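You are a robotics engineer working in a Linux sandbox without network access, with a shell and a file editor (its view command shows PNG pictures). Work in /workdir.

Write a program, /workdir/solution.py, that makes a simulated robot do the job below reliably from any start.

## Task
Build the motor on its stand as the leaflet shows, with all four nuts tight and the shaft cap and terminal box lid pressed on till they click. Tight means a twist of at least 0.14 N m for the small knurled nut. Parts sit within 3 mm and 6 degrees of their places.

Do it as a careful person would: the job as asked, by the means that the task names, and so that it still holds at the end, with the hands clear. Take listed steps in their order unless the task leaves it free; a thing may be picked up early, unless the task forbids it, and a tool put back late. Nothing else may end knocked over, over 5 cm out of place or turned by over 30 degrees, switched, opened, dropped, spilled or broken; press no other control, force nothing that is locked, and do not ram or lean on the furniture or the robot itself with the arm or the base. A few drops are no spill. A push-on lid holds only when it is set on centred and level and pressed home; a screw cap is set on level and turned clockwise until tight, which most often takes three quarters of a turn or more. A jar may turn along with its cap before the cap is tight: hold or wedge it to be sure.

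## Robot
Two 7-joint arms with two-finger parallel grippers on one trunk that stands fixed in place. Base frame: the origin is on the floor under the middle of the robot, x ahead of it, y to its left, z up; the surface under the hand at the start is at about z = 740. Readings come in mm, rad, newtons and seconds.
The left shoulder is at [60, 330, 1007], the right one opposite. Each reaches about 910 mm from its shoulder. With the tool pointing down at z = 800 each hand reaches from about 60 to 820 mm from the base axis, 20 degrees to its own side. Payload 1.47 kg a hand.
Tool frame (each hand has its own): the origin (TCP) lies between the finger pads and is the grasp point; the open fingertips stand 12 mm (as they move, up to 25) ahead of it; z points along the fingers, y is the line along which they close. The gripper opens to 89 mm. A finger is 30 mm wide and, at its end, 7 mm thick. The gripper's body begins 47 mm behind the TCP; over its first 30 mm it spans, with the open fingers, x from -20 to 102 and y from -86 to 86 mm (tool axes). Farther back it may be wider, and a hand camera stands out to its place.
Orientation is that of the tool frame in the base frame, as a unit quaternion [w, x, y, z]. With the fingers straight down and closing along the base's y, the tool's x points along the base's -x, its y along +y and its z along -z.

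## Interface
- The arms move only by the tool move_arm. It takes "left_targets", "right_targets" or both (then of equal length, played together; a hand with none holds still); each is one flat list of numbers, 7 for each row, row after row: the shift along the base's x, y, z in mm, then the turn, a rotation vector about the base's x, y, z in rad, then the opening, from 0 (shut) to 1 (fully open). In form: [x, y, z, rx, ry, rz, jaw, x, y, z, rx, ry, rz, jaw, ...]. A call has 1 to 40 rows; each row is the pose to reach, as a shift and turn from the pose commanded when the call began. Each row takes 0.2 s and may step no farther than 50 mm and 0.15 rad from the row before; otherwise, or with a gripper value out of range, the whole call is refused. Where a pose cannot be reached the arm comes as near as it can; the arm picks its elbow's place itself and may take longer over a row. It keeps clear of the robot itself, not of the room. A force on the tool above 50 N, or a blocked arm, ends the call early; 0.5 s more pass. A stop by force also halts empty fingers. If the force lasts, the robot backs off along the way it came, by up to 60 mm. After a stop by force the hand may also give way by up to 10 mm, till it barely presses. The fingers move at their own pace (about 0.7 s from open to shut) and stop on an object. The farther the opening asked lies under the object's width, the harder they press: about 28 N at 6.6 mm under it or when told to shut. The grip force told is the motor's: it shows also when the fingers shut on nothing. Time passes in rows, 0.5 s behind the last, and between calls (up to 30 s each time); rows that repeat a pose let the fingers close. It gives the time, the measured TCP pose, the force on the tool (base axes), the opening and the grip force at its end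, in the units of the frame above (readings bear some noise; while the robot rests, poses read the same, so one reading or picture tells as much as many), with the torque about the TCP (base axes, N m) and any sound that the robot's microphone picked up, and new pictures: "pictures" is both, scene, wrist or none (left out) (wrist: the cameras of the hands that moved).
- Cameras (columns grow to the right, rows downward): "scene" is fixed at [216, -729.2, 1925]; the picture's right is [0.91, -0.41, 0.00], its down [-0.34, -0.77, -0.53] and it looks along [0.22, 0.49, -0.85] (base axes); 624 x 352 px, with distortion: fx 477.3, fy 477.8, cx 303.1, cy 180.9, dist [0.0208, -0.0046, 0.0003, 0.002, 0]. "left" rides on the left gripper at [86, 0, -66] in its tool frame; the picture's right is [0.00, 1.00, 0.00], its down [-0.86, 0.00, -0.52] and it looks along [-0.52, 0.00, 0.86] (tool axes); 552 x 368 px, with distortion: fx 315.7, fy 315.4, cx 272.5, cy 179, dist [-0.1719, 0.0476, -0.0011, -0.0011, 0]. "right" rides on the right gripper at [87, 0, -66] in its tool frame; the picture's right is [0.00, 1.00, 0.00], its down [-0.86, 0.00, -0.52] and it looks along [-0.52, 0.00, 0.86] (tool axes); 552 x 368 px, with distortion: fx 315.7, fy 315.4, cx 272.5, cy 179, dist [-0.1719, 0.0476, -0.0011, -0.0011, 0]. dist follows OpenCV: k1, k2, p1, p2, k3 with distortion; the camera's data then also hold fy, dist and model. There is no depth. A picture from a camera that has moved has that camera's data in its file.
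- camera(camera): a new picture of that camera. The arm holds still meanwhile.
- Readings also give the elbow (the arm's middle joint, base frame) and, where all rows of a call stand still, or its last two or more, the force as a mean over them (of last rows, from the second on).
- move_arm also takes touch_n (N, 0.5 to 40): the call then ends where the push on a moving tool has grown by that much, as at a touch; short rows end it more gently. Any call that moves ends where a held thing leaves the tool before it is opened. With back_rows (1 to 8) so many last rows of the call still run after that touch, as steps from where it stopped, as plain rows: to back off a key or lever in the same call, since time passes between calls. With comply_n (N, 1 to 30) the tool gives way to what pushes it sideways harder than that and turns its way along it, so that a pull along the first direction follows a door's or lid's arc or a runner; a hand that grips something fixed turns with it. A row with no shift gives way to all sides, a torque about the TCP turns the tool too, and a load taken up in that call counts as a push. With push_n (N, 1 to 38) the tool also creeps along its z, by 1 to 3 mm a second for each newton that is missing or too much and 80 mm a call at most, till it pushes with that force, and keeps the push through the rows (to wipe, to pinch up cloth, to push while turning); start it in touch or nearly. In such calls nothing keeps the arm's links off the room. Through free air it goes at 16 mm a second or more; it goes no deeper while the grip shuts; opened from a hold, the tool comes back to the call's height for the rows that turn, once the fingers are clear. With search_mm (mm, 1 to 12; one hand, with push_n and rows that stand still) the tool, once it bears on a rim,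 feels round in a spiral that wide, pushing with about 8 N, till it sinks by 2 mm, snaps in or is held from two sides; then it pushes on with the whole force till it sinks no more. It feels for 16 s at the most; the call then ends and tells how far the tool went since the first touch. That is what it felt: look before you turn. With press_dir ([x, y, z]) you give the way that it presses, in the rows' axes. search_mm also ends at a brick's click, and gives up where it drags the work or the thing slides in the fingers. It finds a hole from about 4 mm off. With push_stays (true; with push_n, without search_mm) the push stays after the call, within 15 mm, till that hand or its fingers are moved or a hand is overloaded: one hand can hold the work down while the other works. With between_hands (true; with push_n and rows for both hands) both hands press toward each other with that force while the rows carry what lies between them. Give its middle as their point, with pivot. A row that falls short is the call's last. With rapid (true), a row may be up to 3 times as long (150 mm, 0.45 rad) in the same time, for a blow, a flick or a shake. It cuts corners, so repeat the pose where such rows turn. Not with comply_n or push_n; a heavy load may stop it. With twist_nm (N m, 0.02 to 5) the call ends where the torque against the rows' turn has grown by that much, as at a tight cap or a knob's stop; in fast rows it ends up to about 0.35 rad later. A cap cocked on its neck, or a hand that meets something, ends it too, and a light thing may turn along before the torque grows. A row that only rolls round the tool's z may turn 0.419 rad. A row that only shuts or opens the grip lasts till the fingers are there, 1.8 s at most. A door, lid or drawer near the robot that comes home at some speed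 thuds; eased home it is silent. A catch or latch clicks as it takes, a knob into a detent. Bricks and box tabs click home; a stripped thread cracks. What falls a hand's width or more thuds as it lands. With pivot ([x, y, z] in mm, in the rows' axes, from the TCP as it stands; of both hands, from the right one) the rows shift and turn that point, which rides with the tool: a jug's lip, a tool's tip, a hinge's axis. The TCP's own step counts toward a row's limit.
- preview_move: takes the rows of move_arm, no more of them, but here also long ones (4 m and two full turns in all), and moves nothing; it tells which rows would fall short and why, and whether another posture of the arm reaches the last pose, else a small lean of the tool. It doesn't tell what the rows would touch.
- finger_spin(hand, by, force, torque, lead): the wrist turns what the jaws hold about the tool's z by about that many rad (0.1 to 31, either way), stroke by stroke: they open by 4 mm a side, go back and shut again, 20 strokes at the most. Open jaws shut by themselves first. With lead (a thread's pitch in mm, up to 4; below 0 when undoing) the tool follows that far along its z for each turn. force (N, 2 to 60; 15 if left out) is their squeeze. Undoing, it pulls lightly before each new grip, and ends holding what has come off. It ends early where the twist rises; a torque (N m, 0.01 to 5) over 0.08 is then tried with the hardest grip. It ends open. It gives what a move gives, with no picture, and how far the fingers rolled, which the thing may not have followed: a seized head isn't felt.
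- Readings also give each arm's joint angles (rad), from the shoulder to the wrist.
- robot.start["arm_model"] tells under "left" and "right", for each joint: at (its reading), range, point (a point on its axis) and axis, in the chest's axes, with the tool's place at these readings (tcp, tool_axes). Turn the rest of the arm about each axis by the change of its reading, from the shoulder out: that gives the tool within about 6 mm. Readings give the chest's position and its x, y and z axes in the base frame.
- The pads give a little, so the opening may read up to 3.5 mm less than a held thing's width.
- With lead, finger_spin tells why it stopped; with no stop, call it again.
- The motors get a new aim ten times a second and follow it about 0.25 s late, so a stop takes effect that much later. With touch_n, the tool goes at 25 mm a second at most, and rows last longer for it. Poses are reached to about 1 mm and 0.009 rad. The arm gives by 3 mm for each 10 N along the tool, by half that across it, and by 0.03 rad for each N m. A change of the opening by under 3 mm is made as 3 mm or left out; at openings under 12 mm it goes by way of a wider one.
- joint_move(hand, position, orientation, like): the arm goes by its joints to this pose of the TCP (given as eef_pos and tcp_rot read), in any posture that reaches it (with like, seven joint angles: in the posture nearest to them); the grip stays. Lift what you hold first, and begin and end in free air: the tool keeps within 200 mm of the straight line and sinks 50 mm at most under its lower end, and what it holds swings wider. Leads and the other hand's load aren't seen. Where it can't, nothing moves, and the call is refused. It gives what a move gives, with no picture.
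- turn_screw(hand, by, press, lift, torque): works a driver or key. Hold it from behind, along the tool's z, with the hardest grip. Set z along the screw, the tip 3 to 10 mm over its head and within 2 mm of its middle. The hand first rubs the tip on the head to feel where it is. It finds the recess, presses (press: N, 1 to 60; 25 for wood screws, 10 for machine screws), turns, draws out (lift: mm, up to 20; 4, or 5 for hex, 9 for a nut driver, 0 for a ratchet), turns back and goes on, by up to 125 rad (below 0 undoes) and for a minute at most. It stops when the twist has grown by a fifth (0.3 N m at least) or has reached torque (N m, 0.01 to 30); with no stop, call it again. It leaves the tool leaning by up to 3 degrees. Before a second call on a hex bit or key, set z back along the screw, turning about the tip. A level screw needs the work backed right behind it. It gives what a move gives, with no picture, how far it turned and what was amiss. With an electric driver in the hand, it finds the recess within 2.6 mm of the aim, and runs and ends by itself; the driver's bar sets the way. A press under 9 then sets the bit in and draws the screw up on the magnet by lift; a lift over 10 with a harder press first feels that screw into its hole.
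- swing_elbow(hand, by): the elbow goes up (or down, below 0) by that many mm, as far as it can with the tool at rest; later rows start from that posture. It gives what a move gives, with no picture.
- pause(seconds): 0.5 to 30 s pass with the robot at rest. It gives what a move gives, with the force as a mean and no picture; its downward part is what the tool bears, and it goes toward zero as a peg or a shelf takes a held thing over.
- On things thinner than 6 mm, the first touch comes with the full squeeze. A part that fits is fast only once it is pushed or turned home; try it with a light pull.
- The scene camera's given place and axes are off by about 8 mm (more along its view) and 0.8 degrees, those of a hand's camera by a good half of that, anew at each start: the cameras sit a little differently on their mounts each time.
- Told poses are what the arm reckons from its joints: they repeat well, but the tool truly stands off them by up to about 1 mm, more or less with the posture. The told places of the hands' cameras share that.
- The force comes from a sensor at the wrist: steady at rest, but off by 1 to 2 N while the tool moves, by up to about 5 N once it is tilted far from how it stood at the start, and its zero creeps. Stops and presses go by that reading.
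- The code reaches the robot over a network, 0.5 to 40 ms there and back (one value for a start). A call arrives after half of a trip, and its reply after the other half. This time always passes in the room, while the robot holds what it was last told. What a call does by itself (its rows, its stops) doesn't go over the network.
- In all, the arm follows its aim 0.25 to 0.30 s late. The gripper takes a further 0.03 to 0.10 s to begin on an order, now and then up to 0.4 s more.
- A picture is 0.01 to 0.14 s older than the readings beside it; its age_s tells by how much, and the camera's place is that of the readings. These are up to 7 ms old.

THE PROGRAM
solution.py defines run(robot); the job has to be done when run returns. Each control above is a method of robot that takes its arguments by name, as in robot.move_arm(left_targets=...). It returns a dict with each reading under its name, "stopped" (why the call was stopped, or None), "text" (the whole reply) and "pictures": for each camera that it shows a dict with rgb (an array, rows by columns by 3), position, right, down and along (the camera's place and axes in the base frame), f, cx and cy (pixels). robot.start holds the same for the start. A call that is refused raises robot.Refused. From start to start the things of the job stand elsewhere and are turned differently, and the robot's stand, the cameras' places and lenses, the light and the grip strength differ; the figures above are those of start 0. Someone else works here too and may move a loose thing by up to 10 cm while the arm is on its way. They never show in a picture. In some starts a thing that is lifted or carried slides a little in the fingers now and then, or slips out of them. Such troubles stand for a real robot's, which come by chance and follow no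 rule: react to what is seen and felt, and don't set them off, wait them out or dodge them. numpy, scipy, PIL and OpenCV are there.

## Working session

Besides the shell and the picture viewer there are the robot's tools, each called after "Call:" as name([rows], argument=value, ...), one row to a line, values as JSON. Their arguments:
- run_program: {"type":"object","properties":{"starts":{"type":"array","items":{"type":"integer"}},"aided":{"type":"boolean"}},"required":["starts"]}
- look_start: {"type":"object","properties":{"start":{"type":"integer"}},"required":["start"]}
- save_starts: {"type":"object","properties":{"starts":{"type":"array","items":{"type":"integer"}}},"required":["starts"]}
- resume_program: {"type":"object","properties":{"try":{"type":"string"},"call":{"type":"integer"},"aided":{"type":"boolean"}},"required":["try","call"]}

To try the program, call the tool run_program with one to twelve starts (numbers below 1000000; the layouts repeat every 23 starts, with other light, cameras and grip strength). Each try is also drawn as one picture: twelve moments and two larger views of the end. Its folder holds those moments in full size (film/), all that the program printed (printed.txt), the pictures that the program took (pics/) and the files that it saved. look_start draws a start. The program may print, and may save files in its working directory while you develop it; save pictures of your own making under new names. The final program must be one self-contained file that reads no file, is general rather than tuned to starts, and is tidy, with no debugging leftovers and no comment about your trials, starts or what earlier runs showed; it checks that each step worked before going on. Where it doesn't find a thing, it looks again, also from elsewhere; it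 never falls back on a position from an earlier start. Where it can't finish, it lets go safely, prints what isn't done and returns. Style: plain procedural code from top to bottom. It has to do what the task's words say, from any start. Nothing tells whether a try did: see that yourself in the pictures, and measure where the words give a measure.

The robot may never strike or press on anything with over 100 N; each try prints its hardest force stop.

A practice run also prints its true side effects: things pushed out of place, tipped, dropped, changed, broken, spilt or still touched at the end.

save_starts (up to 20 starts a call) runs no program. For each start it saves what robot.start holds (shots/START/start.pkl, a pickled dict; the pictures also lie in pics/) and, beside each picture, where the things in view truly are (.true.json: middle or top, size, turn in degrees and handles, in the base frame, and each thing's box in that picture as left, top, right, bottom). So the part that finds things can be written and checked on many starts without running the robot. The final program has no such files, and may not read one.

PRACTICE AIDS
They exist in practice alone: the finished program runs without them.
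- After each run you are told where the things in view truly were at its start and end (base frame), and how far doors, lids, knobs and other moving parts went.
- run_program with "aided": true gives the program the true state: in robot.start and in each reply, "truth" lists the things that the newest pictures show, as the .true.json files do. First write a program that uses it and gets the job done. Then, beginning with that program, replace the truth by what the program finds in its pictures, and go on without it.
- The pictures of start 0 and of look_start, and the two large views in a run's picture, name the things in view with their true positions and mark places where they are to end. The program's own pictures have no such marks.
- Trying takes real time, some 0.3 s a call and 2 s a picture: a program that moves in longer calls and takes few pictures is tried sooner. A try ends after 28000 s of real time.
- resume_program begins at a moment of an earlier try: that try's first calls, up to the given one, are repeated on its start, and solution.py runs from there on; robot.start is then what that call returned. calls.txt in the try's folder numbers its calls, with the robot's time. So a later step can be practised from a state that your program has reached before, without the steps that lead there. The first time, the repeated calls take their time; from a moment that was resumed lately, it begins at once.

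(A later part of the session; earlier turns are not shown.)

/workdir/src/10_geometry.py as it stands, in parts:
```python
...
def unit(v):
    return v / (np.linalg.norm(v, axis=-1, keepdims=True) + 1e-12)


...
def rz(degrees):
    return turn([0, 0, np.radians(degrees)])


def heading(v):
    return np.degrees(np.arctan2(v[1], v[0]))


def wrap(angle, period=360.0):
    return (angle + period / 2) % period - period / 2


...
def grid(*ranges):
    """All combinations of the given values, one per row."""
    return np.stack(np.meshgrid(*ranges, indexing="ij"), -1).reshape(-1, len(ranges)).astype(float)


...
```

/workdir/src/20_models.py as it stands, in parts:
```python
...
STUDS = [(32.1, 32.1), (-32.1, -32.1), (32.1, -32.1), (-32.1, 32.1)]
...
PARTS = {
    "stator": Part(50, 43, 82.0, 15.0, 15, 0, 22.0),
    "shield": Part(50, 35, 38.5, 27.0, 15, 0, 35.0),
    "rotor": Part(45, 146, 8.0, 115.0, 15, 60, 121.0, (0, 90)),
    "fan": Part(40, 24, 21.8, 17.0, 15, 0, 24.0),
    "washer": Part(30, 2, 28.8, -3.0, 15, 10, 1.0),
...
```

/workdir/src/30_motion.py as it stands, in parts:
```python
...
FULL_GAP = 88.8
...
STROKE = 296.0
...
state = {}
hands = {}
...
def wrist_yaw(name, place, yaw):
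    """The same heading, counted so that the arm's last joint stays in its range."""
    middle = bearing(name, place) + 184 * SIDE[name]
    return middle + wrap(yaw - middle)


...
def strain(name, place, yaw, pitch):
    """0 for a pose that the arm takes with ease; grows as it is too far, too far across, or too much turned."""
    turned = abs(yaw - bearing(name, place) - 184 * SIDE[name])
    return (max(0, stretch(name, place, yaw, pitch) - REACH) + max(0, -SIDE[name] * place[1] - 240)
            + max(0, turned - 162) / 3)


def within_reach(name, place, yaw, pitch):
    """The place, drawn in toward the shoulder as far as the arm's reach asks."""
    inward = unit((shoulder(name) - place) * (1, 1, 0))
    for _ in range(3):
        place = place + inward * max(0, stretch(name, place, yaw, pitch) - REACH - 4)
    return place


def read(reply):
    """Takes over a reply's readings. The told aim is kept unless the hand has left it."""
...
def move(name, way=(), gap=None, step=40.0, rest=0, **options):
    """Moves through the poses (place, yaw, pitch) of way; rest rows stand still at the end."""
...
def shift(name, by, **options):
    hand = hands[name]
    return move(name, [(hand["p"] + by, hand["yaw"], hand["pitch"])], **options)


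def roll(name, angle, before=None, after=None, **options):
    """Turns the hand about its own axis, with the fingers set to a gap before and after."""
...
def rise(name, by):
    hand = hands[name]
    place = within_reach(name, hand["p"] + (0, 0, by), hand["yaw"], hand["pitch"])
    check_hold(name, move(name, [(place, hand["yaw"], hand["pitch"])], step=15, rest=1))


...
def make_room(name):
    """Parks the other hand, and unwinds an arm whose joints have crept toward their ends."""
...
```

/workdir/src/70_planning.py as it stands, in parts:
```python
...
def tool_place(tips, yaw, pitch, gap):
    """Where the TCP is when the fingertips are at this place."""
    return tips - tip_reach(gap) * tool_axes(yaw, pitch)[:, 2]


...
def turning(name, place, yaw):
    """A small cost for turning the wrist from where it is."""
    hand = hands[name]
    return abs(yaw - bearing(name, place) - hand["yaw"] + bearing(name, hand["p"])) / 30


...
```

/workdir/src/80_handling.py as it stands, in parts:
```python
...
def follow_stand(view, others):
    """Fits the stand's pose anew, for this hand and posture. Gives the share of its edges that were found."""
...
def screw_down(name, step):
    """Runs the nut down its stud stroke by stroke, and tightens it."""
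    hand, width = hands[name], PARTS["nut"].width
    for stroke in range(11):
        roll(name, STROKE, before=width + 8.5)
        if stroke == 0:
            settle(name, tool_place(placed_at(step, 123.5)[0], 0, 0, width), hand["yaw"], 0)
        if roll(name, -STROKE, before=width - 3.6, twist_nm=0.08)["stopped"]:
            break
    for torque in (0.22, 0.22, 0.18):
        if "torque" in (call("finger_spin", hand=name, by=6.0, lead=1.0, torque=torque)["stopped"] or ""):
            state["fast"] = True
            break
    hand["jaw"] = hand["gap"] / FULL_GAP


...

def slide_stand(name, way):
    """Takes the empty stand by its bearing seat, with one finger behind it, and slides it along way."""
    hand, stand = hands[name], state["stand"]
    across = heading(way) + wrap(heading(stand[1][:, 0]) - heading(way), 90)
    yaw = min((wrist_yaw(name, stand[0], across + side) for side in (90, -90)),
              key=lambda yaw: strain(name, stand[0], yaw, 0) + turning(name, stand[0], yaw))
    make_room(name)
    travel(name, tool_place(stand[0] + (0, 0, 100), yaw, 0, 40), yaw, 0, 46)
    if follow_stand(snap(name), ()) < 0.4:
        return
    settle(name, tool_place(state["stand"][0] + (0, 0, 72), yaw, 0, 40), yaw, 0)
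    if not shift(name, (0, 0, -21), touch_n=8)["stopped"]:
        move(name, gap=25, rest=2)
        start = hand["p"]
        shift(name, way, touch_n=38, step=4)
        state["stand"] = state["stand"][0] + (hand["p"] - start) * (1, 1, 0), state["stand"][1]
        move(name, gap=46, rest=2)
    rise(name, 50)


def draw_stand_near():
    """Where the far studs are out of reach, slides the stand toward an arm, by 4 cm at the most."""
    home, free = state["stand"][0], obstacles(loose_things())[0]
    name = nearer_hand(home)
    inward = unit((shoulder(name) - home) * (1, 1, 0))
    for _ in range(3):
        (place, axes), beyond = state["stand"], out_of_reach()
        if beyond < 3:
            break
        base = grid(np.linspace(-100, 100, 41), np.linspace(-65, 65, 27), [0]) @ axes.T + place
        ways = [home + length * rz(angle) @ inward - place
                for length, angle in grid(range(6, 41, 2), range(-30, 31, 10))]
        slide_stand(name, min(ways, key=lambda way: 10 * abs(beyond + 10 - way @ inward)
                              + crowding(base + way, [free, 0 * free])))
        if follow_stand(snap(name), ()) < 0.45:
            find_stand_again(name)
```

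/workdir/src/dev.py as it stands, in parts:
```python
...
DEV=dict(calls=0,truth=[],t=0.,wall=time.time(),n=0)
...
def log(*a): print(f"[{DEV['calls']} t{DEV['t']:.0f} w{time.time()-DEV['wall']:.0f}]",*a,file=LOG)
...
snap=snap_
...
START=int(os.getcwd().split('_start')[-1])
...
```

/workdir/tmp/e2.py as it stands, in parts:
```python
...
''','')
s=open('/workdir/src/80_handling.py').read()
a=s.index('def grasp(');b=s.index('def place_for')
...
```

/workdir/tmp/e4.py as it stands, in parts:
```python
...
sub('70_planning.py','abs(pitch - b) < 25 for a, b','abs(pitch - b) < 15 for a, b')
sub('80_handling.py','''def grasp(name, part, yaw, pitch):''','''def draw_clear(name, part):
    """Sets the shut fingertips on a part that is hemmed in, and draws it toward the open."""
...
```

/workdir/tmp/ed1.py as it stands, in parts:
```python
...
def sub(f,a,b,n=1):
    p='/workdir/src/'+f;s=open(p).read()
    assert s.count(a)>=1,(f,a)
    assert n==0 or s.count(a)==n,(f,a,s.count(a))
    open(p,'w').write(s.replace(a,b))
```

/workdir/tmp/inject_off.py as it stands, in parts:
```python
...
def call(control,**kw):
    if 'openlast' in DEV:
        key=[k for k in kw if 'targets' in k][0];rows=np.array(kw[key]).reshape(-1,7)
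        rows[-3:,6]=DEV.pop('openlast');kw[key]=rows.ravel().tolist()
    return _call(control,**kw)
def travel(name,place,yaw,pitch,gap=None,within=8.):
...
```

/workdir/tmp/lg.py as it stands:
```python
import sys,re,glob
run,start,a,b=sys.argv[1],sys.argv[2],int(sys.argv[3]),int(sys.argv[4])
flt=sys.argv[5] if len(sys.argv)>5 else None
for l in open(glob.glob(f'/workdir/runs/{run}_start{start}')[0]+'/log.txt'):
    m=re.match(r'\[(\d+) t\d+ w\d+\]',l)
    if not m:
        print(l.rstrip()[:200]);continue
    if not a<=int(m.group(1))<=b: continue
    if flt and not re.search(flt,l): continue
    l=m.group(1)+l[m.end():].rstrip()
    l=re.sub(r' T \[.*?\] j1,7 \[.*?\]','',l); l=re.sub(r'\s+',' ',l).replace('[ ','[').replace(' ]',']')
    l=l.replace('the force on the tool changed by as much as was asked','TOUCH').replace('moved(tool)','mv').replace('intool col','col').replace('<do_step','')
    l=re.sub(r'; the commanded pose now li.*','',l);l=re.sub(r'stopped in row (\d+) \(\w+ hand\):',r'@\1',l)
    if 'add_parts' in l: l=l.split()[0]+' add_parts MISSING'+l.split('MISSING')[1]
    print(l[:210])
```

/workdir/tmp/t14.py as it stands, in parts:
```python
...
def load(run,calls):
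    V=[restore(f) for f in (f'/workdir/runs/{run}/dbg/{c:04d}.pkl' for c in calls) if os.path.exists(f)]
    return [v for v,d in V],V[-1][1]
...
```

```bash
cd /workdir; python3 tmp/lg.py 033 1015 264 300 '^\[\d+ t\d+ w\d+\] (L|R|!!|\*\*)' | head -40; grep -n "t7[0-9][0-9] .*\] [LR] " runs/033_start1015/log.txt | sed -n 2,5p | cut -c1-420
```

```text
264 L screw_down<set_in finger_spin p [676.3 76.8 888.9] tip 123.9 yaw -46/-0 gap 20.0 22N F [-0.5 0.1 0.8] fingers rolled: 0.035 | strokes: 5 | stopped: the arm has no room for the strokes
265 L open_fingers<set_in 2 p [676.3 76.8 888.8] tip 124.0 yaw -46/-0 gap 28.4 0N F [-0.2 0.4 0.7]
265 ** set_in
266 L travel<find_in_place 2 p [676.3 76.8 888.9] tip 124.1 yaw -46/-0 gap 28.4 0N F [-0.2 0.4 0.7] left hand out of reach, approached as far as the arm can: row 1 (row 1: joint 7 at its end (1 is at the should
267 ** find_in_place nut 107.5 True fast False
268 L travel<follow_up 14 p [676. 77.6 890.3] tip 125.5 yaw -45/0 gap 28.4 0N F [-0.3 0.3 0.6] left hand out of reach, approached as far as the arm can: row 1 (row 1: joint 7 at its end (1 is at the shoulder); 
268 !! follow_up TROUBLE the left hand didn't get to where it was sent
269 L open_fingers<free_hands 2 p [676. 77.6 890.3] tip 126.1 yaw -45/0 gap 36.4 0N F [-0.3 0.2 0.6]
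270 L rise<free_hands 5 p [676. 78.7 895.8] tip 131.6 yaw -45/0 gap 36.4 0N F [-0.2 0.4 0.4] left hand out of reach, approached as far as the arm can: row 1 (row 1: joint 7 at its end (1 is at the shoulder); sh
270 ** free_hands
271 L travel<find_in_place 2 p [676.2 79.1 902.9] tip 138.7 yaw -45/0 gap 36.4 0N F [-0.2 0.3 0.7] left hand out of reach, approached as far as the arm can: row 1 (row 1: joint 7 at its end (1 is at the shoulde
272 ** find_in_place nut 107.5 True fast False
273 L travel<follow_up 14 p [676.5 80.1 911.1] tip 146.5 yaw -44/0 gap 30.4 0N F [-0.2 0.3 0.6] left hand out of reach, approached as far as the arm can: row 1 (row 1: joint 7 at its end (1 is at the shoulder);
273 !! follow_up TROUBLE the left hand didn't get to where it was sent
274 L open_fingers<free_hands 2 p [676.5 80.1 911.1] tip 147.1 yaw -44/0 gap 38.4 0N F [-0.1 0.4 0.6]
275 L rise<free_hands 5 p [676.3 81.7 917.6] tip 153.6 yaw -44/0 gap 38.4 0N F [-0.1 0.3 0.5] left hand out of reach, approached as far as the arm can: row 1 (row 1: joint 7 at its end (1 is at the shoulder); s
275 ** free_hands
276 L travel<find_in_place 2 p [676.1 76.8 919.8] tip 155.8 yaw -44/0 gap 38.4 0N F [-0.2 0.1 0.8]
277 ** find_in_place nut 107.5 True fast False
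278 L travel<follow_up 12 p [676.2 76.8 923.6] tip 159.0 yaw -44/0 gap 30.4 0N F [-0.2 0.4 0.7] left hand out of reach, approached as far as the arm can: row 1 (row 1: joint 7 at its end (1 is at the shoulder);
278 !! follow_up TROUBLE the left hand didn't get to where it was sent
279 L open_fingers<free_hands 2 p [676.2 76.8 923.6] tip 159.6 yaw -44/0 gap 38.4 0N F [-0.3 0.4 0.7]
280 L rise<free_hands 5 p [676. 77.3 928.8] tip 164.8 yaw -44/0 gap 38.4 0N F [-0.1 0.1 0.7] left hand out of reach, approached as far as the arm can: row 1 (row 1: joint 7 at its end (1 is at the shoulder); sh
280 ** free_hands
281 L travel<find_in_place 2 p [675.7 76.6 919.5] tip 155.5 yaw -44/0 gap 38.4 0N F [-0.4 0.4 0.5]
282 ** find_in_place nut 107.5 True fast False
283 L travel<follow_up 12 p [675.7 77.6 934.7] tip 170.1 yaw -44/0 gap 30.4 0N F [-0.2 0.2 0.4] left hand out of reach, approached as far as the arm can: row 1 (row 1: joint 7 at its end (1 is at the shoulder);
283 !! follow_up TROUBLE the left hand didn't get to where it was sent
284 L open_fingers<free_hands 2 p [675.8 77.6 934.7] tip 170.7 yaw -44/0 gap 38.4 0N F [-0.2 0.2 0.3]
285 L rise<free_hands 5 p [676.2 79.3 941.6] tip 177.6 yaw -44/0 gap 38.4 0N F [-0.1 0.3 0.4] left hand out of reach, approached as far as the arm can: row 1 (row 1: joint 7 at its end (1 is at the shoulder); s
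285 ** free_hands
286 L travel<find_in_place 2 p [676.3 76.3 919.6] tip 155.6 yaw -44/0 gap 38.4 0N F [0. 0.2 0.7]
287 ** find_in_place nut 107.5 True fast False
288 L travel<follow_up 12 p [675.1 77.1 947.5] tip 182.9 yaw -43/0 gap 30.4 0N F [-0.2 0.4 0.7] left hand out of reach, approached as far as the arm can: row 1 (row 1: joint 7 at its end (1 is at the shoulder);
288 !! follow_up TROUBLE the left hand didn't get to where it was sent
288 ** free_hands
289 L travel<find_in_place 2 p [677.4 76.7 920.2] tip 155.6 yaw -43/0 gap 30.4 0N F [-0.1 0.4 0.6]
290 ** find_in_place nut 107.5 True fast False
291 L travel<follow_up 12 p [677.1 77.3 944.8] tip 180.2 yaw -43/0 gap 30.4 0N F [-0.3 0.4 0.6] left hand out of reach, approached as far as the arm can: row 1 (row 1: joint 7 at its end (1 is at the shoulder);
291 !! follow_up TROUBLE the left hand didn't get to where it was sent
398:[265 t706 w1594] L open_fingers<set_in 2 p [676.3  76.8 888.8] tip 124.0 yaw -46/-0 gap 28.4 0N F [-0.2  0.4  0.7] T [-0.09, 0.0, -0.02] j1,7 [-0.2 -3.1] 
400:[266 t706 w1595] L travel<find_in_place 2 p [676.3  76.8 888.9] tip 124.1 yaw -46/-0 gap 28.4 0N F [-0.2  0.4  0.7] T [-0.09, -0.01, -0.02] j1,7 [-0.2 -3.1] left hand out of reach, approached as far as the arm can: row 1 (row 1: joint 7 at its end (1 is at the shoulder); short by 31.0 mm and 0.0 rad)
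406:[268 t708 w1598] L travel<follow_up 14 p [676.   77.6 890.3] tip 125.5 yaw -45/0 gap 28.4 0N F [-0.3  0.3  0.6] T [-0.08, -0.04, -0.01] j1,7 [-0.2 -3.1] left hand out of reach, approached as far as the arm can: row 1 (row 1: joint 7 at its end (1 is at the shoulder); short by 33.0 mm and 0.0 rad)
408:[269 t709 w1599] L open_fingers<free_hands 2 p [676.   77.6 890.3] tip 126.1 yaw -45/0 gap 36.4 0N F [-0.3  0.2  0.6] T [-0.07, -0.03, -0.01] j1,7 [-0.2 -3.1] 
```

```bash
cd /workdir; grep -h "slide_stand<draw_stand_near [0-9]" runs/0[123]*/log.txt | grep -v "near [12] p" | cut -c1-200 | tail -20; grep -l "slide_stand" runs/03*/log.txt; sed -n 120,260p src/60_survey.py
```

```text
[43 t105 w277] L slide_stand<draw_stand_near 8 p [676.3 116.5 818.3] tip 54.4 yaw 90/-0 gap 40.0 28N F [19.  -1.   0.1] T [-0.08, -0.12, -0.06] j1,7 [ 0.5 -1.4] 
[43 t105 w252] L slide_stand<draw_stand_near 10 p [690.6 126.2 819.2] tip 55.3 yaw 95/-1 gap 40.0 28N F [16.1 -6.7  0.2] T [-0.05, -0.45, 0.02] j1,7 [ 0.5 -1.3] 
[62 t130 w301] L slide_stand<draw_stand_near 4 p [684.7 120.4 818.1] tip 54.2 yaw 6/1 gap 40.0 28N F [ 11.3 -12.1   0. ] T [-0.41, -0.28, 0.05] j1,7 [ 0.3 -2.7] 
[43 t105 w273] L slide_stand<draw_stand_near 9 p [679.  125.5 818.2] tip 54.3 yaw 90/-1 gap 40.0 27N F [15.8 -8.2  0. ] T [-0.22, -0.4, -0.13] j1,7 [ 0.5 -1.4] 
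[43 t102 w232] L slide_stand<draw_stand_near 10 p [687.7 124.6 823. ] tip 58.1 yaw 95/-1 gap 25.2 0N F [ 2.  -0.7 -0.3] T [0.07, -0.04, -0.01] j1,7 [ 0.5 -1.3] stopped in row 10 (left hand): the held 
[54 t119 w270] L slide_stand<draw_stand_near 6 p [686.6 117.5 818.4] tip 54.5 yaw 5/1 gap 39.9 28N F [ 14.1 -16.   -0.4] T [0.0, -0.19, -0.17] j1,7 [ 0.3 -2.7] 
[67 t136 w302] L slide_stand<draw_stand_near 5 p [687.3 119.4 818.6] tip 54.7 yaw 5/1 gap 39.9 28N F [ 14.  -14.5  -0.5] T [-0.1, -0.27, -0.01] j1,7 [ 0.3 -2.8] 
[43 t98 w115] L slide_stand<draw_stand_near 10 p [690.3 121.1 822.9] tip 58.0 yaw 95/-1 gap 24.4 0N F [ 2.  -0.3  0. ] T [0.0, -0.01, -0.02] j1,7 [ 0.5 -1.3] stopped in row 10 (left hand): the held th
[55 t116 w138] L slide_stand<draw_stand_near 7 p [685.6 117.4 819.5] tip 55.6 yaw 5/1 gap 40.0 20N F [ 14. -15.   0.] T [-0.14, -0.19, -0.26] j1,7 [ 0.4 -2.8] 
[43 t106 w254] L slide_stand<draw_stand_near 9 p [672.2 109.3 817.3] tip 53.4 yaw 90/1 gap 40.0 28N F [16.   3.4  0.3] T [0.1, -0.63, 0.04] j1,7 [ 0.6 -1.3] 
[43 t98 w257] L slide_stand<draw_stand_near 10 p [687.8 117.9 825. ] tip 60.1 yaw 95/-0 gap 26.0 0N F [  7.5 -13.1   5.6] T [0.09, -0.12, 0.03] j1,7 [ 0.5 -1.3] 
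[54 t118 w297] L slide_stand<draw_stand_near 10 p [688.3 118.4 825. ] tip 60.1 yaw 95/-1 gap 26.0 0N F [  7.7 -12.3   5.8] T [-0.02, -0.13, -0.04] j1,7 [ 0.5 -1.3] 
[65 t138 w322] L slide_stand<draw_stand_near 10 p [697.5 118.9 824.9] tip 60.0 yaw 95/-1 gap 24.8 0N F [ 1.3 -0.4  0.4] T [0.02, -0.08, -0.03] j1,7 [ 0.5 -1.3] stopped in row 8 (left hand): the held t
[43 t98 w198] L slide_stand<draw_stand_near 9 p [679.8 123.3 819.4] tip 55.5 yaw 90/-1 gap 39.9 28N F [15.8 -8.  -0.2] T [-0.1, -0.32, -0.01] j1,7 [ 0.5 -1.4] 
runs/031_start302/log.txt
runs/032_start311/log.txt
runs/033_start1015/log.txt
runs/033_start1024/log.txt
    state["parts"].append(dict(kind=kind, pose=pose, missed=[]))


def forget_part(part):
    state["parts"] = [other for other in state["parts"] if other is not part]


def missing(kind):
    needed = sum(step.kind == kind for step in STEPS[state["done"]:])
    return needed - sum(part["kind"] == kind for part in state["parts"])


def add_parts(views, centre, half_sizes):
    """Adds to the known parts those that are missing and stand upright in the views."""
    points = plan_points(centre, half_sizes, 2.0)
    free = seen_free(views, points, 0)
    for kind in filter(missing, LOOKS):
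        spots = [spot for spot in spots_of(views, kind, points, free) if is_clear(kind, spot[1])]
        found, least = [], 0.08 if kind == "capacitor" else 0.18
        for score, foot in spots[:missing(kind) + 2]:
            fits = [locate(view, kind, upright(*foot), 14, True) for view in best_views(views, kind, foot)[:3]]
            pose, quality = max(fits, key=lambda result: result[1])
            found.append((score * quality, quality, pose))
        for merit, quality, pose in sorted(found, key=lambda result: -result[0]):
            if missing(kind) and quality > 0.36 and merit > least and is_clear(kind, pose[0]):
                note_part(kind, pose)


def look_around(name, plan):
    return [look_at(name, state["stand"][0] + (x, y * SIDE[name], 0), 400, turned, pitch)
            for x, y, turned, pitch in plan]


def take_stock(views):
    add_parts(views, *WHOLE_TABLE)
    map_table(views)


def survey():
    """Finds the stand and the parts; where one is missing, looks again from elsewhere."""
    views = []
    for name in hands:
        views += meet_stand(name) + look_around(name, SURVEYS[0])
    take_stock(views)
    if any(map(missing, PARTS)):
        take_stock(views + [view for name in hands for view in look_around(name, SURVEYS[1])])


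def stray_spots(views, kind, centre, half_sizes):
    """Spots, on the table or on what stands there, with a part's colour that no known thing explains."""
    colour, size = LOOKS[kind][0][0][0], min(girth(kind), PARTS[kind].radius)
    known = [(loose_model(part["kind"], part["pose"]), part["pose"]) for part in state["parts"]]
    known += [thing for thing in motor() if thing[0] is MODEL[kind]] + state["supports"] * (colour == "brass")
    rims = [rim + 3 * np.sign(rim - rim.mean(0)) for rim in (rim_of(*thing) for thing in known)]
    points = plan_points(centre, half_sizes, 2.0)
    points[..., 2] += cells_at(ndimage.median_filter(heights_of(built_things() + state["supports"], 0), 3), points)
    views, tops = [dict(view, ignore=rims) for view in views], points + (0, 0, min(size * 1.3, PARTS[kind].height))
    plan, radius = plan_of(views, colour, tops) * plan_of(views, "no table", tops), radii(2 * size, 2.0)
    score = mean_under(plan, radius <= size) - mean_under(plan, (radius > 1.4 * size) & (radius < 2 * size))
    if kind == "washer":
        score += mean_under(plan, radius <= size) - 1.6 * mean_under(plan, radius < 8)
    score *= np.where(points[..., 2] > TABLE, 0.6, 1.0) * ~cells_at(pockets(36), points)
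    score *= cells_at(state["likely"], points) ** 2 / (1 + apart(points, (*centre[:2], 0)) / 600)
    return [spot for _, spot in peaks_of(score, points, 0.08, 2 * size)]


def has_moved(views, part):
    """Whether the views show the bare table right through most of a part."""
    rim = rim_of(MODEL[part["kind"]], part["pose"])
    return seen_free(views, 0.7 * rim + 0.3 * rim.mean(0)).mean() > 0.6


def is_new(kind, pose):
    """Whether a find is neither a known part, nor sunk into anything, nor a corner of a wooden support."""
    middle, rim = middle_of(kind, pose), rim_of(MODEL[kind], pose)
    known = [middle_of(part["kind"], part["pose"]) for part in state["parts"]]
    known += [middle_of(step.kind, placed_at(step)) for step in STEPS[:state["done"]] if step.kind == kind]
    solids = built_things() + [(MODEL[part["kind"]], part["pose"]) for part in state["parts"]]
    if LOOKS[kind][0][0][0] == "brass" and cells_at(heights_of(state["supports"], 4), middle) > 0:
        return False
    return (rim[:, 2].min() > TABLE - 6 and all(np.linalg.norm(middle - other) > 12 for other in known)
            and all(hidden(*solid, rim, rim + 0.01, 1.5).mean() < 0.12 for solid in solids))


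def nearer_hand(place):
    return min(hands, key=lambda name: apart(place, shoulder(name)))


def examine(kind, spot):
    """Looks at what may be a fallen part from three sides. Gives its pose and how well it fits."""
    name = nearer_hand(spot)
    views = [look_at(name, spot + (0, 0, girth(kind) / 2), 240, turned, -5) for turned in (40, 140, 240)]
    pose, quality = fit_fallen(views, kind, spot, built_things())
    return pose, quality * is_new(kind, pose) * cells_at(state["likely"], middle_of(kind, pose))


def review(views, kind, centre, half_sizes, least):
    """Finds anew the parts that have moved, and examines whatever may be a fallen part of this kind."""
    moved = [part for part in state["parts"]
             if apart(part["pose"][0], (*centre[:2], 0)) < 150 and has_moved(views, part)]
    for part in moved:
        forget_part(part)
    add_parts(views, centre, half_sizes)
    finds = []
    for spot in stray_spots(views, kind, centre, half_sizes)[:4 * (missing(kind) > 0)]:
        finds.append(examine(kind, spot))
        if finds[-1][1] > 1.4 * FAIR_FIT[kind]:
            break
    pose, quality = max(finds, key=lambda find: find[1], default=(None, 0))
    if quality > least:
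        note_part(kind, pose)
    for part in moved:
        if missing(part["kind"]):
            state["parts"].append(part)


def look_near(kind, place):
    name, target = nearer_hand(place), np.r_[place[:2], TABLE]
    views = [look_at(name, target, 380, turned, pitch) for turned, pitch in ((40, -15), (170, -10))]
    review(views, kind, target, (190, 190), FAIR_FIT[kind])


def look_everywhere(kind):
    views = [view for name in hands for plan in SURVEYS for view in look_around(name, plan)]
    review(views, kind, *WHOLE_TABLE, 0.24)


def look_again(part):
    """Finds out anew where a part is, and how it lies."""
    kind, spot = part["kind"], spot_under(part["kind"], part["pose"])
    forget_part(part)
    pose, quality = examine(kind, spot)
    if quality > FAIR_FIT[kind]:
        note_part(kind, pose)
    else:
        look_near(kind, spot)
    for found in state["parts"]:
        if found["kind"] == kind and apart(middle_of(kind, found["pose"]), spot) < 12:
            found["missed"] = part["missed"]
```

```bash
cd /workdir; grep -n "def finger_model" -A8 src/40_vision.py; tail -30 runs/033_start1015/log.txt | grep -v "  fit" | cut -c1-250 | tail -12; cat tmp/ed1.py; cat tmp/mk.sh
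```

```text
52:def finger_model(gap, margin=0.0):
53-    tip, inner = tip_reach(gap), gap / 2 - margin
54-    solids = []
55-    for width, low, high in ((7, -70, tip), (15, -70, tip - 17), (32, -70, tip - 38)):
56-        for a, b in ((inner, inner + width + 2 * margin), (-inner - width - 2 * margin, -inner)):
57-            solids.append(box(-16 - margin, 16 + margin, a, b, low, high + margin, ""))
58-    return solids
59-
60-
[769 t1532 w2650] FAILED STEP nut the left hand didn't get to where it was sent
[769 t1532 w2650] ** plan_set_down [716. 264. 740.] tilt 0 yaw 330
[770 t1537 w2655] L travel<set_down 16 p [713.8 264.2 807.8] tip 42.8 yaw 330/1 gap 20.0 22N F [-0.4  0.3  0.5] T [-0.06, -0.05, -0.02] j1,7 [0.2 2.7] 
[771 t1538 w2656] L settle<set_down 2 p [714.1 264.  803.5] tip 38.5 yaw 330/1 gap 20.0 22N F [-0.5  0.2  0.6] T [-0.05, -0.07, -0.03] j1,7 [0.2 2.7] 
[772 t1540 w2659] L lower<feel_in 10 p [713.8 264.3 778. ] tip 13.0 yaw 330/1 gap 20.0 22N F [-0.2  0.1  0.7] T [-0.03, -0.06, -0.02] j1,7 [0.2 2.7] stopped in row 9 (left hand): the force on the tool changed by as much as was asked; the commanded po
[772 t1540 w2659] ** lower nut foot -0.2
[773 t1541 w2660] L open_fingers<set_down 2 p [713.8 264.3 778. ] tip 13.2 yaw 330/1 gap 28.4 0N F [-0.3  0.1  0.5] T [-0.03, -0.04, -0.02] j1,7 [0.2 2.7] 
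[774 t1543 w2661] L rise<set_down 4 p [713.5 264.  817.8] tip 53.0 yaw 330/1 gap 28.4 0N F [-0.6  0.3  0.8] T [-0.07, -0.06, -0.02] j1,7 [0.2 2.7] 
[774 t1543 w2661] ** set_down 
[774 t1543 w2661] ** free_hands 
[775 t1546 w2664] L travel<park 16 p [ 398.4  420.1 1061.8] tip 297.0 yaw 335/0 gap 28.4 0N F [-0.6  0.2  0.9] T [-0.04, -0.09, -0.03] j1,7 [0.1 2.5] 
[775 t1546 w2664] END 9 rss 336
import re
def sub(f,a,b,n=1):
    p='/workdir/src/'+f;s=open(p).read()
    assert s.count(a)>=1,(f,a)
    assert n==0 or s.count(a)==n,(f,a,s.count(a))
    open(p,'w').write(s.replace(a,b))
#!/bin/bash
cd /workdir/src; cat "$@" > /workdir/solution.py; python3 -m py_compile /workdir/solution.py
```

```bash
cd /workdir/tmp; cat > e6.py <<'EOF'
from ed1 import *
s=open('/workdir/src/80_handling.py').read()
a=s.index('def slide_stand');b=s.index('def draw_stand_near')
new='''def slide_stand(name, way):
    """Takes the empty stand by two studs, with one finger behind them, and slides it along way."""
    hand, (place, axes) = hands[name], state["stand"]
    along = heading(way) + wrap(heading(axes[:, 0]) - heading(way), 90)
    options = []
    for side, yaw in grid((-90, 90), (-90, 90)):
        pair, yaw = rz(along + side) @ (STUDS[0][0], 0, 0), wrist_yaw(name, place, along + yaw)
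        cost = 4 * strain(name, tool_place(place + pair + (0, 0, 125), yaw, 0, FULL_GAP), yaw, 0)
        options.append((cost + pair @ unit(way) + turning(name, place, yaw), yaw, tuple(pair)))
    _, yaw, pair = min(options)
    make_room(name)
    travel(name, within_reach(name, tool_place(place + pair + (0, 0, 130), yaw, 0, FULL_GAP), yaw, 0), yaw, 0, FULL_GAP)
    if follow_stand(snap(name), ()) < 0.4:
        return
    low = tool_place(state["stand"][0] + pair + (0, 0, 86), yaw, 0, FULL_GAP)
    if not move(name, [(low + (0, 0, 36), yaw, 0), (low, yaw, 0)], touch_n=8)["stopped"]:
        move(name, gap=55, rest=2)
        start = hand["p"]
        shift(name, way, touch_n=38, step=4)
        state["stand"] = state["stand"][0] + (hand["p"] - start) * (1, 1, 0), state["stand"][1]
        move(name, gap=FULL_GAP, rest=2)
    rise(name, 50)


'''
open('/workdir/src/80_handling.py','w').write(s[:a]+new+s[b:])
sub('80_handling.py','''    for _ in range(3):
        (place, axes), beyond''','''    for _ in range(5):
        (place, axes), beyond''')
sub('80_handling.py','''    hand, width = hands[name], PARTS["nut"].width
    for stroke in range(11):''','''    hand, width = hands[name], PARTS["nut"].width
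    last_yaw = hand["yaw"]
    for stroke in range(11):''')
sub('80_handling.py','''    for torque in (0.22, 0.22, 0.18):
        if "torque" in (call("finger_spin", hand=name, by=6.0, lead=1.0, torque=torque)["stopped"] or ""):
            state["fast"] = True
            break
    hand["jaw"] = hand["gap"] / FULL_GAP
''','''    for torque in (0.22, 0.19, 0.17):
        state["fast"] = "torque" in (call("finger_spin", hand=name, by=4.0, lead=1.0, torque=torque)["stopped"] or "")
        hand["jaw"] = hand["gap"] / FULL_GAP
        if not state["fast"] or hand["yaw"] < last_yaw:
            roll(name, last_yaw + STROKE / 2 - hand["yaw"], before=width + 10)
        if state["fast"]:
            break
''')
EOF
python3 e6.py; grep -h "finger_spin" ../runs/03[23]*/log.txt | sed 's/.*yaw/yaw/; s/gap.*j1,7//' | cut -c1-140 | sort | awk '{print}' | head -120 | awk 'NR%2==0' | head -60
```

```text
yaw -111/-0  [ 0.8 -0.6] fingers rolled: 0.017 | strokes: 2 | stopped: the twist at the wrist rose to the torque asked for
yaw -116/-0  [ 1.1 -0.5] fingers rolled: 0.89 | strokes: 2 | stopped: the twist at the wrist rose to the torque asked for
yaw -133/-0  [ 1.2 -0. ] fingers rolled: 0.017 | strokes: 2 | stopped: the twist at the wrist rose to the torque asked for
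yaw -134/-0  [ 0.9 -0.2] fingers rolled: 0.175 | strokes: 2 | stopped: the twist at the wrist rose to the torque asked for
yaw -140/-0  [ 0.9 -0. ] fingers rolled: 0.017 | strokes: 2 | stopped: the twist at the wrist rose to the torque asked for
yaw -143/0  [0.8 0.2] fingers rolled: 0.175 | strokes: 2 | stopped: the twist at the wrist rose to the torque asked for
yaw -145/-0  [0.2 0.1] fingers rolled: 0.349 | strokes: 2 | stopped: the twist at the wrist rose to the torque asked for
yaw -150/-0  [0.7 0.2] fingers rolled: 0.192 | strokes: 2 | stopped: the twist at the wrist rose to the torque asked for
yaw -152/0  [0.4 0.2] fingers rolled: 0.017 | strokes: 2 | stopped: the twist at the wrist rose to the torque asked for
yaw -154/0  [ 1.5 -0.3] stops so far: 1, the hardest at 50 N | fingers rolled: 0.192 | strokes: 2 | stopped: the twist at the wrist rose to 
yaw -155/-0  [0.9 0.1] fingers rolled: 0.017 | strokes: 2 | stopped: the twist at the wrist rose to the torque asked for
yaw -161/-0  [0.5 0.2] stops so far: 5, the hardest at 50 N | fingers rolled: 0.192 | strokes: 2 | stopped: the twist at the wrist rose to t
yaw -162/-0  [0.4 0.2] fingers rolled: 0.017 | strokes: 2 | stopped: the twist at the wrist rose to the torque asked for
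yaw -163/-0  [0.9 0.2] fingers rolled: 0.017 | strokes: 2 | stopped: the twist at the wrist rose to the torque asked for
yaw -164/-0  [0.7 0.4] fingers rolled: 0.017 | strokes: 2 | stopped: the twist at the wrist rose to the torque asked for
yaw -165/-0  [0.5 0.1] stops so far: 5, the hardest at 50 N | fingers rolled: 0.017 | strokes: 2 | stopped: the twist at the wrist rose to t
yaw -166/0  [0.8 0.4] fingers rolled: 0.035 | strokes: 2 | stopped: the twist at the wrist rose to the torque asked for
yaw -167/-0  [0.8 0.4] fingers rolled: 0.017 | strokes: 2 | stopped: the twist at the wrist rose to the torque asked for
yaw -170/-0  [0.6 0.4] fingers rolled: 0.175 | strokes: 2 | stopped: the twist at the wrist rose to the torque asked for
yaw -172/0  [0.6 0.3] fingers rolled: 0.017 | strokes: 2 | stopped: the twist at the wrist rose to the torque asked for
yaw -176/0  [-0.2  0.6] fingers rolled: 0.017 | strokes: 2 | stopped: the twist at the wrist rose to the torque asked for
yaw -176/0  [0.6 0.4] fingers rolled: 0.175 | strokes: 2 | stopped: the twist at the wrist rose to the torque asked for
yaw -177/0  [1.1 0. ] fingers rolled: 0.017 | strokes: 2 | stopped: the twist at the wrist rose to the torque asked for
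yaw -185/0  [0.3 0.6] fingers rolled: 0.175 | strokes: 2 | stopped: the twist at the wrist rose to the torque asked for
yaw -46/-0  [-0.2 -3.1] fingers rolled: 0.035 | strokes: 5 | stopped: the arm has no room for the strokes
yaw -98/0  [ 1.  -0.7] fingers rolled: 1.117 | strokes: 2 | stopped: the twist at the wrist rose to the torque asked for
yaw 137/-0  [ 0.2 -0.4] fingers rolled: 0.017 | strokes: 2 | stopped: the twist at the wrist rose to the torque asked for
yaw 142/0  [ 0.3 -0.4] fingers rolled: 2.74 | strokes: 5 | stopped: the twist at the wrist rose to the torque asked for
yaw 145/-0  [ 0.5 -0.3] fingers rolled: 0.017 | strokes: 2 | stopped: the twist at the wrist rose to the torque asked for
yaw 153/-0  [ 0.4 -0.3] fingers rolled: 0.175 | strokes: 2 | stopped: the twist at the wrist rose to the torque asked for
yaw 163/0  [0.5 0.4] fingers rolled: 0.192 | strokes: 2 | stopped: the twist at the wrist rose to the torque asked for
yaw 272/-0  [-0.1  2.5] fingers rolled: 0.82 | strokes: 2 | stopped: the twist at the wrist rose to the torque asked for
```

```bash
cd /workdir; cat > tmp/inject.py <<'EOF'
DEV['stop']=0
_oor=out_of_reach
def out_of_reach():
    b=_oor()
    if START%23 not in (3,12):
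        DEV.setdefault('extra',25-b);b+=DEV['extra']
    log('** beyond',round(b,1),state['stand'][0],round(heading(state['stand'][1][:,0]),1));return b
EOF
cd src; ../tmp/mk.sh [0-9]*.py dev.py; cd ..; python3 - <<'EOF'
import glob,json
for s in range(23):
    f=glob.glob(f'shots/{s}/pics/*scene*.true.json')
    if not f: continue
    d=json.load(open(f[0]))
    T=d if isinstance(d,list) else d.get('things',d)
    for t in T:
        if 'stand' in t['name']: print(s,t['centre'],t['yaw'])
EOF
```

```text
0 [532.0, -7.0, 798.0] -86.0
1 [604.0, 60.0, 798.0] -177.0
2 [577.0, 16.0, 798.0] -91.0
3 [716.0, 106.0, 798.0] 5.0
4 [580.0, 18.0, 798.0] -96.0
5 [514.0, 19.0, 798.0] 160.0
6 [491.0, 55.0, 798.0] 89.0
7 [630.0, -12.0, 798.0] -90.0
8 [582.0, 52.0, 798.0] -8.0
9 [428.0, 2.0, 798.0] -87.0
10 [479.0, -13.0, 798.0] -91.0
11 [466.0, 128.0, 798.0] -100.0
12 [700.0, 110.0, 798.0] 0.0
13 [555.0, -3.0, 798.0] -97.0
14 [516.0, -54.0, 798.0] -101.0
15 [587.0, 52.0, 798.0] -100.0
16 [607.0, 41.0, 798.0] 29.0
17 [631.0, -29.0, 798.0] -91.0
18 [590.0, 59.0, 798.0] 166.0
19 [633.0, -11.0, 798.0] -89.0
20 [479.0, -8.0, 798.0] 37.0
21 [504.0, 80.0, 798.0] -180.0
22 [569.0, -71.0, 798.0] -91.0
```

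Call:
run_program(starts=[1015,1024,302,311,7,16], aided=true)

```text
start 1015: the program ran to its end; ended at 173 s after 84 calls; force stops 0; side effects: none; picture: runs/034_start1015/film.png
truly, at the start (base frame, mm): motor flange stand middle [716.0, 106.0, 798.0], turned 5.0 degrees; preload washer middle [469.0, 285.0, 759.0], turned -84.0 degrees; ball bearing middle [501.0, 141.0, 744.0], turned -100.0 degrees; fan motor stator middle [609.0, 268.0, 762.0], turned -149.0 degrees; cage rotor middle [785.0, 438.0, 822.0], turned -77.0 degrees; brass spacer middle [528.0, 407.0, 744.0], turned 170.0 degrees; ball bearing middle [620.0, 492.0, 744.0], turned -146.0 degrees; rear end shield middle [530.0, 28.0, 757.0], turned -14.0 degrees; shaft seal middle [425.0, -36.0, 744.0], turned -24.0 degrees; cooling fan middle [700.0, -137.0, 752.0], turned 42.0 degrees; run capacitor middle [693.0, 442.0, 771.0], turned -42.0 degrees; small knurled nut middle [564.0, 133.0, 750.0], turned -46.0 degrees; small knurled nut middle [513.0, -187.0, 750.0], turned -87.0 degrees; small knurled nut middle [452.0, 133.0, 750.0], turned -129.0 degrees; small knurled nut middle [585.0, -163.0, 750.0], turned -43.0 degrees; shaft cap middle [500.0, -74.0, 747.0], turned 164.0 degrees
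truly, at the end (base frame, mm): motor flange stand middle [693.0, 119.0, 798.0], turned 1.0 degrees; preload washer middle [469.0, 285.0, 759.0], turned -84.0 degrees; ball bearing middle [501.0, 141.0, 744.0], turned -100.0 degrees; fan motor stator middle [609.0, 268.0, 762.0], turned -149.0 degrees; brass spacer middle [528.0, 407.0, 744.0], turned 170.0 degrees; ball bearing middle [620.0, 492.0, 744.0], turned -146.0 degrees; rear end shield middle [530.0, 28.0, 757.0], turned -14.0 degrees; shaft seal middle [425.0, -36.0, 744.0], turned -24.0 degrees; cooling fan middle [700.0, -137.0, 752.0], turned 42.0 degrees; run capacitor middle [693.0, 442.0, 771.0], turned -42.0 degrees; small knurled nut middle [564.0, 133.0, 750.0], turned -46.0 degrees; small knurled nut middle [513.0, -187.0, 750.0], turned -87.0 degrees; small knurled nut middle [452.0, 133.0, 750.0], turned -129.0 degrees; small knurled nut middle [585.0, -163.0, 750.0], turned -43.0 degrees; shaft cap middle [500.0, -74.0, 747.0], turned 164.0 degrees; terminal box lid middle [704.0, -30.0, 748.0], turned -165.0 degrees

start 1024: the program ran to its end; ended at 123 s after 55 calls; force stops 0; side effects: none; picture: runs/034_start1024/film.png
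truly, at the start (base frame, mm): motor flange stand middle [700.0, 110.0, 798.0], turned 0.0 degrees; preload washer middle [481.0, 202.0, 759.0], turned -66.0 degrees; ball bearing middle [719.0, 328.0, 744.0], turned -2.0 degrees; fan motor stator middle [633.0, 251.0, 762.0], turned 104.0 degrees; cage rotor middle [791.0, 413.0, 822.0], turned -69.0 degrees; brass spacer middle [489.0, 134.0, 744.0], turned 113.0 degrees; ball bearing middle [528.0, 427.0, 744.0], turned 66.0 degrees; rear end shield middle [576.0, -209.0, 757.0], turned -86.0 degrees; shaft seal middle [644.0, -100.0, 744.0], turned 44.0 degrees; cooling fan middle [768.0, -74.0, 752.0], turned -177.0 degrees; run capacitor middle [741.0, 243.0, 771.0], turned 100.0 degrees; small knurled nut middle [561.0, -40.0, 750.0], turned 108.0 degrees; small knurled nut middle [571.0, 15.0, 750.0], turned 16.0 degrees; small knurled nut middle [496.0, 7.0, 750.0], turned 87.0 degrees; small knurled nut middle [724.0, 5.0, 750.0], turned 6.0 degrees; shaft cap middle [641.0, -48.0, 747.0], turned -34.0 degrees
truly, at the end (base frame, mm): motor flange stand middle [681.0, 126.0, 798.0], turned 12.0 degrees; ball bearing middle [719.0, 328.0, 744.0], turned -2.0 degrees; fan motor stator middle [633.0, 251.0, 762.0], turned 104.0 degrees; cage rotor middle [791.0, 413.0, 822.0], turned -69.0 degrees; ball bearing middle [528.0, 427.0, 744.0], turned 66.0 degrees; rear end shield middle [576.0, -209.0, 757.0], turned -86.0 degrees; cooling fan middle [768.0, -74.0, 752.0], turned -177.0 degrees; run capacitor middle [741.0, 243.0, 771.0], turned 100.0 degrees; small knurled nut middle [724.0, 5.0, 750.0], turned 6.0 degrees; shaft cap middle [641.0, -48.0, 747.0], turned -34.0 degrees; leaflet middle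 [959.0, 40.0, 873.0], turned -86.0 degrees; rotor holder middle [791.0, 413.0, 765.0], turned -69.0 degrees; red pole coil middle [625.0, -624.0, 752.0], turned 0.0 degrees

start 302: the program ran to its end; ended at 176 s after 84 calls; force stops 0; side effects: none; picture: runs/034_start302/film.png
truly, at the start (base frame, mm): motor flange stand middle [716.0, 106.0, 798.0], turned 5.0 degrees; preload washer middle [469.0, 285.0, 759.0], turned -84.0 degrees; ball bearing middle [501.0, 141.0, 744.0], turned -100.0 degrees; fan motor stator middle [609.0, 268.0, 762.0], turned -149.0 degrees; cage rotor middle [785.0, 438.0, 822.0], turned -77.0 degrees; brass spacer middle [528.0, 407.0, 744.0], turned 170.0 degrees; ball bearing middle [620.0, 492.0, 744.0], turned -146.0 degrees; rear end shield middle [530.0, 28.0, 757.0], turned -14.0 degrees; shaft seal middle [425.0, -36.0, 744.0], turned -24.0 degrees; cooling fan middle [700.0, -137.0, 752.0], turned 42.0 degrees; run capacitor middle [693.0, 442.0, 771.0], turned -42.0 degrees; small knurled nut middle [564.0, 133.0, 750.0], turned -46.0 degrees; small knurled nut middle [513.0, -187.0, 750.0], turned -87.0 degrees; small knurled nut middle [452.0, 133.0, 750.0], turned -129.0 degrees; small knurled nut middle [585.0, -163.0, 750.0], turned -43.0 degrees; shaft cap middle [500.0, -74.0, 747.0], turned 164.0 degrees
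truly, at the end (base frame, mm): motor flange stand middle [693.0, 118.0, 798.0], turned 0.0 degrees; preload washer middle [469.0, 285.0, 759.0], turned -84.0 degrees; ball bearing middle [501.0, 141.0, 744.0], turned -100.0 degrees; fan motor stator middle [609.0, 268.0, 762.0], turned -149.0 degrees; cage rotor middle [785.0, 438.0, 822.0], turned -77.0 degrees; brass spacer middle [528.0, 407.0, 744.0], turned 170.0 degrees; ball bearing middle [620.0, 492.0, 744.0], turned -146.0 degrees; rear end shield middle [530.0, 28.0, 757.0], turned -14.0 degrees; shaft seal middle [425.0, -36.0, 744.0], turned -24.0 degrees; cooling fan middle [700.0, -137.0, 752.0], turned 42.0 degrees; run capacitor middle [693.0, 442.0, 771.0], turned -42.0 degrees; small knurled nut middle [564.0, 133.0, 750.0], turned -46.0 degrees; small knurled nut middle [513.0, -187.0, 750.0], turned -87.0 degrees; small knurled nut middle [452.0, 133.0, 750.0], turned -129.0 degrees; small knurled nut middle [585.0, -163.0, 750.0], turned -43.0 degrees; shaft cap middle [500.0, -74.0, 747.0], turned 164.0 degrees

start 311: the program ran to its end; ended at 112 s after 47 calls; force stops 0; side effects: none; picture: runs/034_start311/film.png
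truly, at the start (base frame, mm): motor flange stand middle [700.0, 110.0, 798.0], turned 0.0 degrees; preload washer middle [481.0, 202.0, 759.0], turned -66.0 degrees; ball bearing middle [719.0, 328.0, 744.0], turned -2.0 degrees; fan motor stator middle [633.0, 251.0, 762.0], turned 104.0 degrees; cage rotor middle [791.0, 413.0, 822.0], turned -69.0 degrees; brass spacer middle [489.0, 134.0, 744.0], turned 113.0 degrees; ball bearing middle [528.0, 427.0, 744.0], turned 66.0 degrees; rear end shield middle [576.0, -209.0, 757.0], turned -86.0 degrees; shaft seal middle [644.0, -100.0, 744.0], turned 44.0 degrees; cooling fan middle [768.0, -74.0, 752.0], turned -177.0 degrees; run capacitor middle [741.0, 243.0, 771.0], turned 100.0 degrees; small knurled nut middle [561.0, -40.0, 750.0], turned 108.0 degrees; small knurled nut middle [571.0, 15.0, 750.0], turned 16.0 degrees; small knurled nut middle [496.0, 7.0, 750.0], turned 87.0 degrees; small knurled nut middle [724.0, 5.0, 750.0], turned 6.0 degrees; shaft cap middle [641.0, -48.0, 747.0], turned -34.0 degrees
truly, at the end (base frame, mm): motor flange stand middle [680.0, 120.0, 798.0], turned 10.0 degrees; preload washer middle [481.0, 202.0, 759.0], turned -66.0 degrees; ball bearing middle [719.0, 328.0, 744.0], turned -2.0 degrees; fan motor stator middle [633.0, 251.0, 762.0], turned 104.0 degrees; cage rotor middle [791.0, 413.0, 822.0], turned -69.0 degrees; brass spacer middle [489.0, 134.0, 744.0], turned 113.0 degrees; ball bearing middle [528.0, 427.0, 744.0], turned 66.0 degrees; rear end shield middle [576.0, -209.0, 757.0], turned -86.0 degrees; shaft seal middle [644.0, -100.0, 744.0], turned 44.0 degrees; cooling fan middle [768.0, -74.0, 752.0], turned -177.0 degrees; run capacitor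 middle [741.0, 243.0, 771.0], turned 100.0 degrees; small knurled nut middle [561.0, -40.0, 750.0], turned 108.0 degrees; small knurled nut middle [571.0, 15.0, 750.0], turned 16.0 degrees; small knurled nut middle [496.0, 7.0, 750.0], turned 87.0 degrees; small knurled nut middle [724.0, 5.0, 750.0], turned 6.0 degrees; shaft cap middle [641.0, -48.0, 747.0], turned -34.0 degrees

start 7: the program ran to its end; ended at 149 s after 76 calls; force stops 0; side effects: none; picture: runs/034_start7/film.png
truly, at the start (base frame, mm): motor flange stand middle [630.0, -12.0, 798.0], turned -90.0 degrees; preload washer middle [494.0, 131.0, 759.0], turned -93.0 degrees; ball bearing middle [525.0, 31.0, 744.0], turned 105.0 degrees; fan motor stator middle [600.0, 159.0, 762.0], turned -80.0 degrees; cage rotor middle [688.0, 272.0, 822.0], turned -87.0 degrees; brass spacer middle [810.0, 169.0, 744.0], turned -101.0 degrees; ball bearing middle [461.0, 66.0, 744.0], turned -108.0 degrees; rear end shield middle [564.0, -188.0, 757.0], turned 19.0 degrees; shaft seal middle [725.0, -156.0, 744.0], turned 1.0 degrees; cooling fan middle [807.0, -341.0, 752.0], turned -77.0 degrees; run capacitor middle [710.0, 145.0, 771.0], turned 125.0 degrees; small knurled nut middle [698.0, -194.0, 750.0], turned 88.0 degrees; small knurled nut middle [647.0, -296.0, 750.0], turned -140.0 degrees; small knurled nut middle [494.0, -96.0, 750.0], turned 40.0 degrees; small knurled nut middle [527.0, -289.0, 750.0], turned 128.0 degrees; shaft cap middle [496.0, -364.0, 747.0], turned 158.0 degrees
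truly, at the end (base frame, mm): motor flange stand middle [612.0, -32.0, 798.0], turned -96.0 degrees; preload washer middle [494.0, 131.0, 759.0], turned -93.0 degrees; ball bearing middle [525.0, 31.0, 744.0], turned 105.0 degrees; fan motor stator middle [600.0, 159.0, 762.0], turned -80.0 degrees; cage rotor middle [688.0, 272.0, 822.0], turned -87.0 degrees; brass spacer middle [810.0, 169.0, 744.0], turned -101.0 degrees; ball bearing middle [461.0, 66.0, 744.0], turned -108.0 degrees; rear end shield middle [564.0, -188.0, 757.0], turned 19.0 degrees; shaft seal middle [725.0, -156.0, 744.0], turned 1.0 degrees; cooling fan middle [807.0, -341.0, 752.0], turned -77.0 degrees; run capacitor middle [710.0, 145.0, 771.0], turned 125.0 degrees; small knurled nut middle [698.0, -194.0, 750.0], turned 88.0 degrees; small knurled nut middle [647.0, -296.0, 750.0], turned -140.0 degrees; small knurled nut middle [494.0, -96.0, 750.0], turned 40.0 degrees; small knurled nut middle [527.0, -289.0, 750.0], turned 128.0 degrees; shaft cap middle [496.0, -364.0, 747.0], turned 158.0 degrees

start 16: the program ran to its end; ended at 144 s after 63 calls; force stops 0; side effects: none; picture: runs/034_start16/film.png
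truly, at the start (base frame, mm): motor flange stand middle [607.0, 41.0, 798.0], turned 29.0 degrees; preload washer middle [516.0, 239.0, 759.0], turned -82.0 degrees; ball bearing middle [427.0, 43.0, 744.0], turned -178.0 degrees; fan motor stator middle [619.0, 223.0, 762.0], turned 102.0 degrees; cage rotor middle [786.0, 322.0, 822.0], turned -73.0 degrees; brass spacer middle [414.0, 166.0, 744.0], turned -16.0 degrees; ball bearing middle [598.0, 313.0, 744.0], turned -177.0 degrees; rear end shield middle [819.0, -257.0, 757.0], turned -90.0 degrees; shaft seal middle [399.0, -176.0, 744.0], turned 34.0 degrees; cooling fan middle [641.0, -145.0, 752.0], turned 40.0 degrees; run capacitor middle [412.0, 119.0, 771.0], turned 153.0 degrees; small knurled nut middle [478.0, -192.0, 750.0], turned -130.0 degrees; small knurled nut middle [550.0, -297.0, 750.0], turned 152.0 degrees; small knurled nut middle [492.0, -344.0, 750.0], turned 152.0 degrees; small knurled nut middle [500.0, -102.0, 750.0], turned -2.0 degrees; shaft cap middle [640.0, -299.0, 747.0], turned 9.0 degrees
truly, at the end (base frame, mm): motor flange stand middle [583.0, 52.0, 798.0], turned 28.0 degrees; preload washer middle [516.0, 239.0, 759.0], turned -82.0 degrees; ball bearing middle [427.0, 43.0, 744.0], turned -178.0 degrees; fan motor stator middle [619.0, 223.0, 762.0], turned 102.0 degrees; cage rotor middle [786.0, 322.0, 822.0], turned -73.0 degrees; brass spacer middle [414.0, 166.0, 744.0], turned -16.0 degrees; ball bearing middle [598.0, 313.0, 744.0], turned -177.0 degrees; rear end shield middle [819.0, -257.0, 757.0], turned -90.0 degrees; shaft seal middle [399.0, -176.0, 744.0], turned 34.0 degrees; cooling fan middle [641.0, -145.0, 752.0], turned 40.0 degrees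; run capacitor middle [412.0, 119.0, 771.0], turned 153.0 degrees; small knurled nut middle [478.0, -192.0, 750.0], turned -130.0 degrees; small knurled nut middle [550.0, -297.0, 750.0], turned 152.0 degrees; small knurled nut middle [492.0, -344.0, 750.0], turned 152.0 degrees; small knurled nut middle [500.0, -102.0, 750.0], turned -2.0 degrees; shaft cap middle [640.0, -299.0, 747.0], turned 9.0 degrees
```

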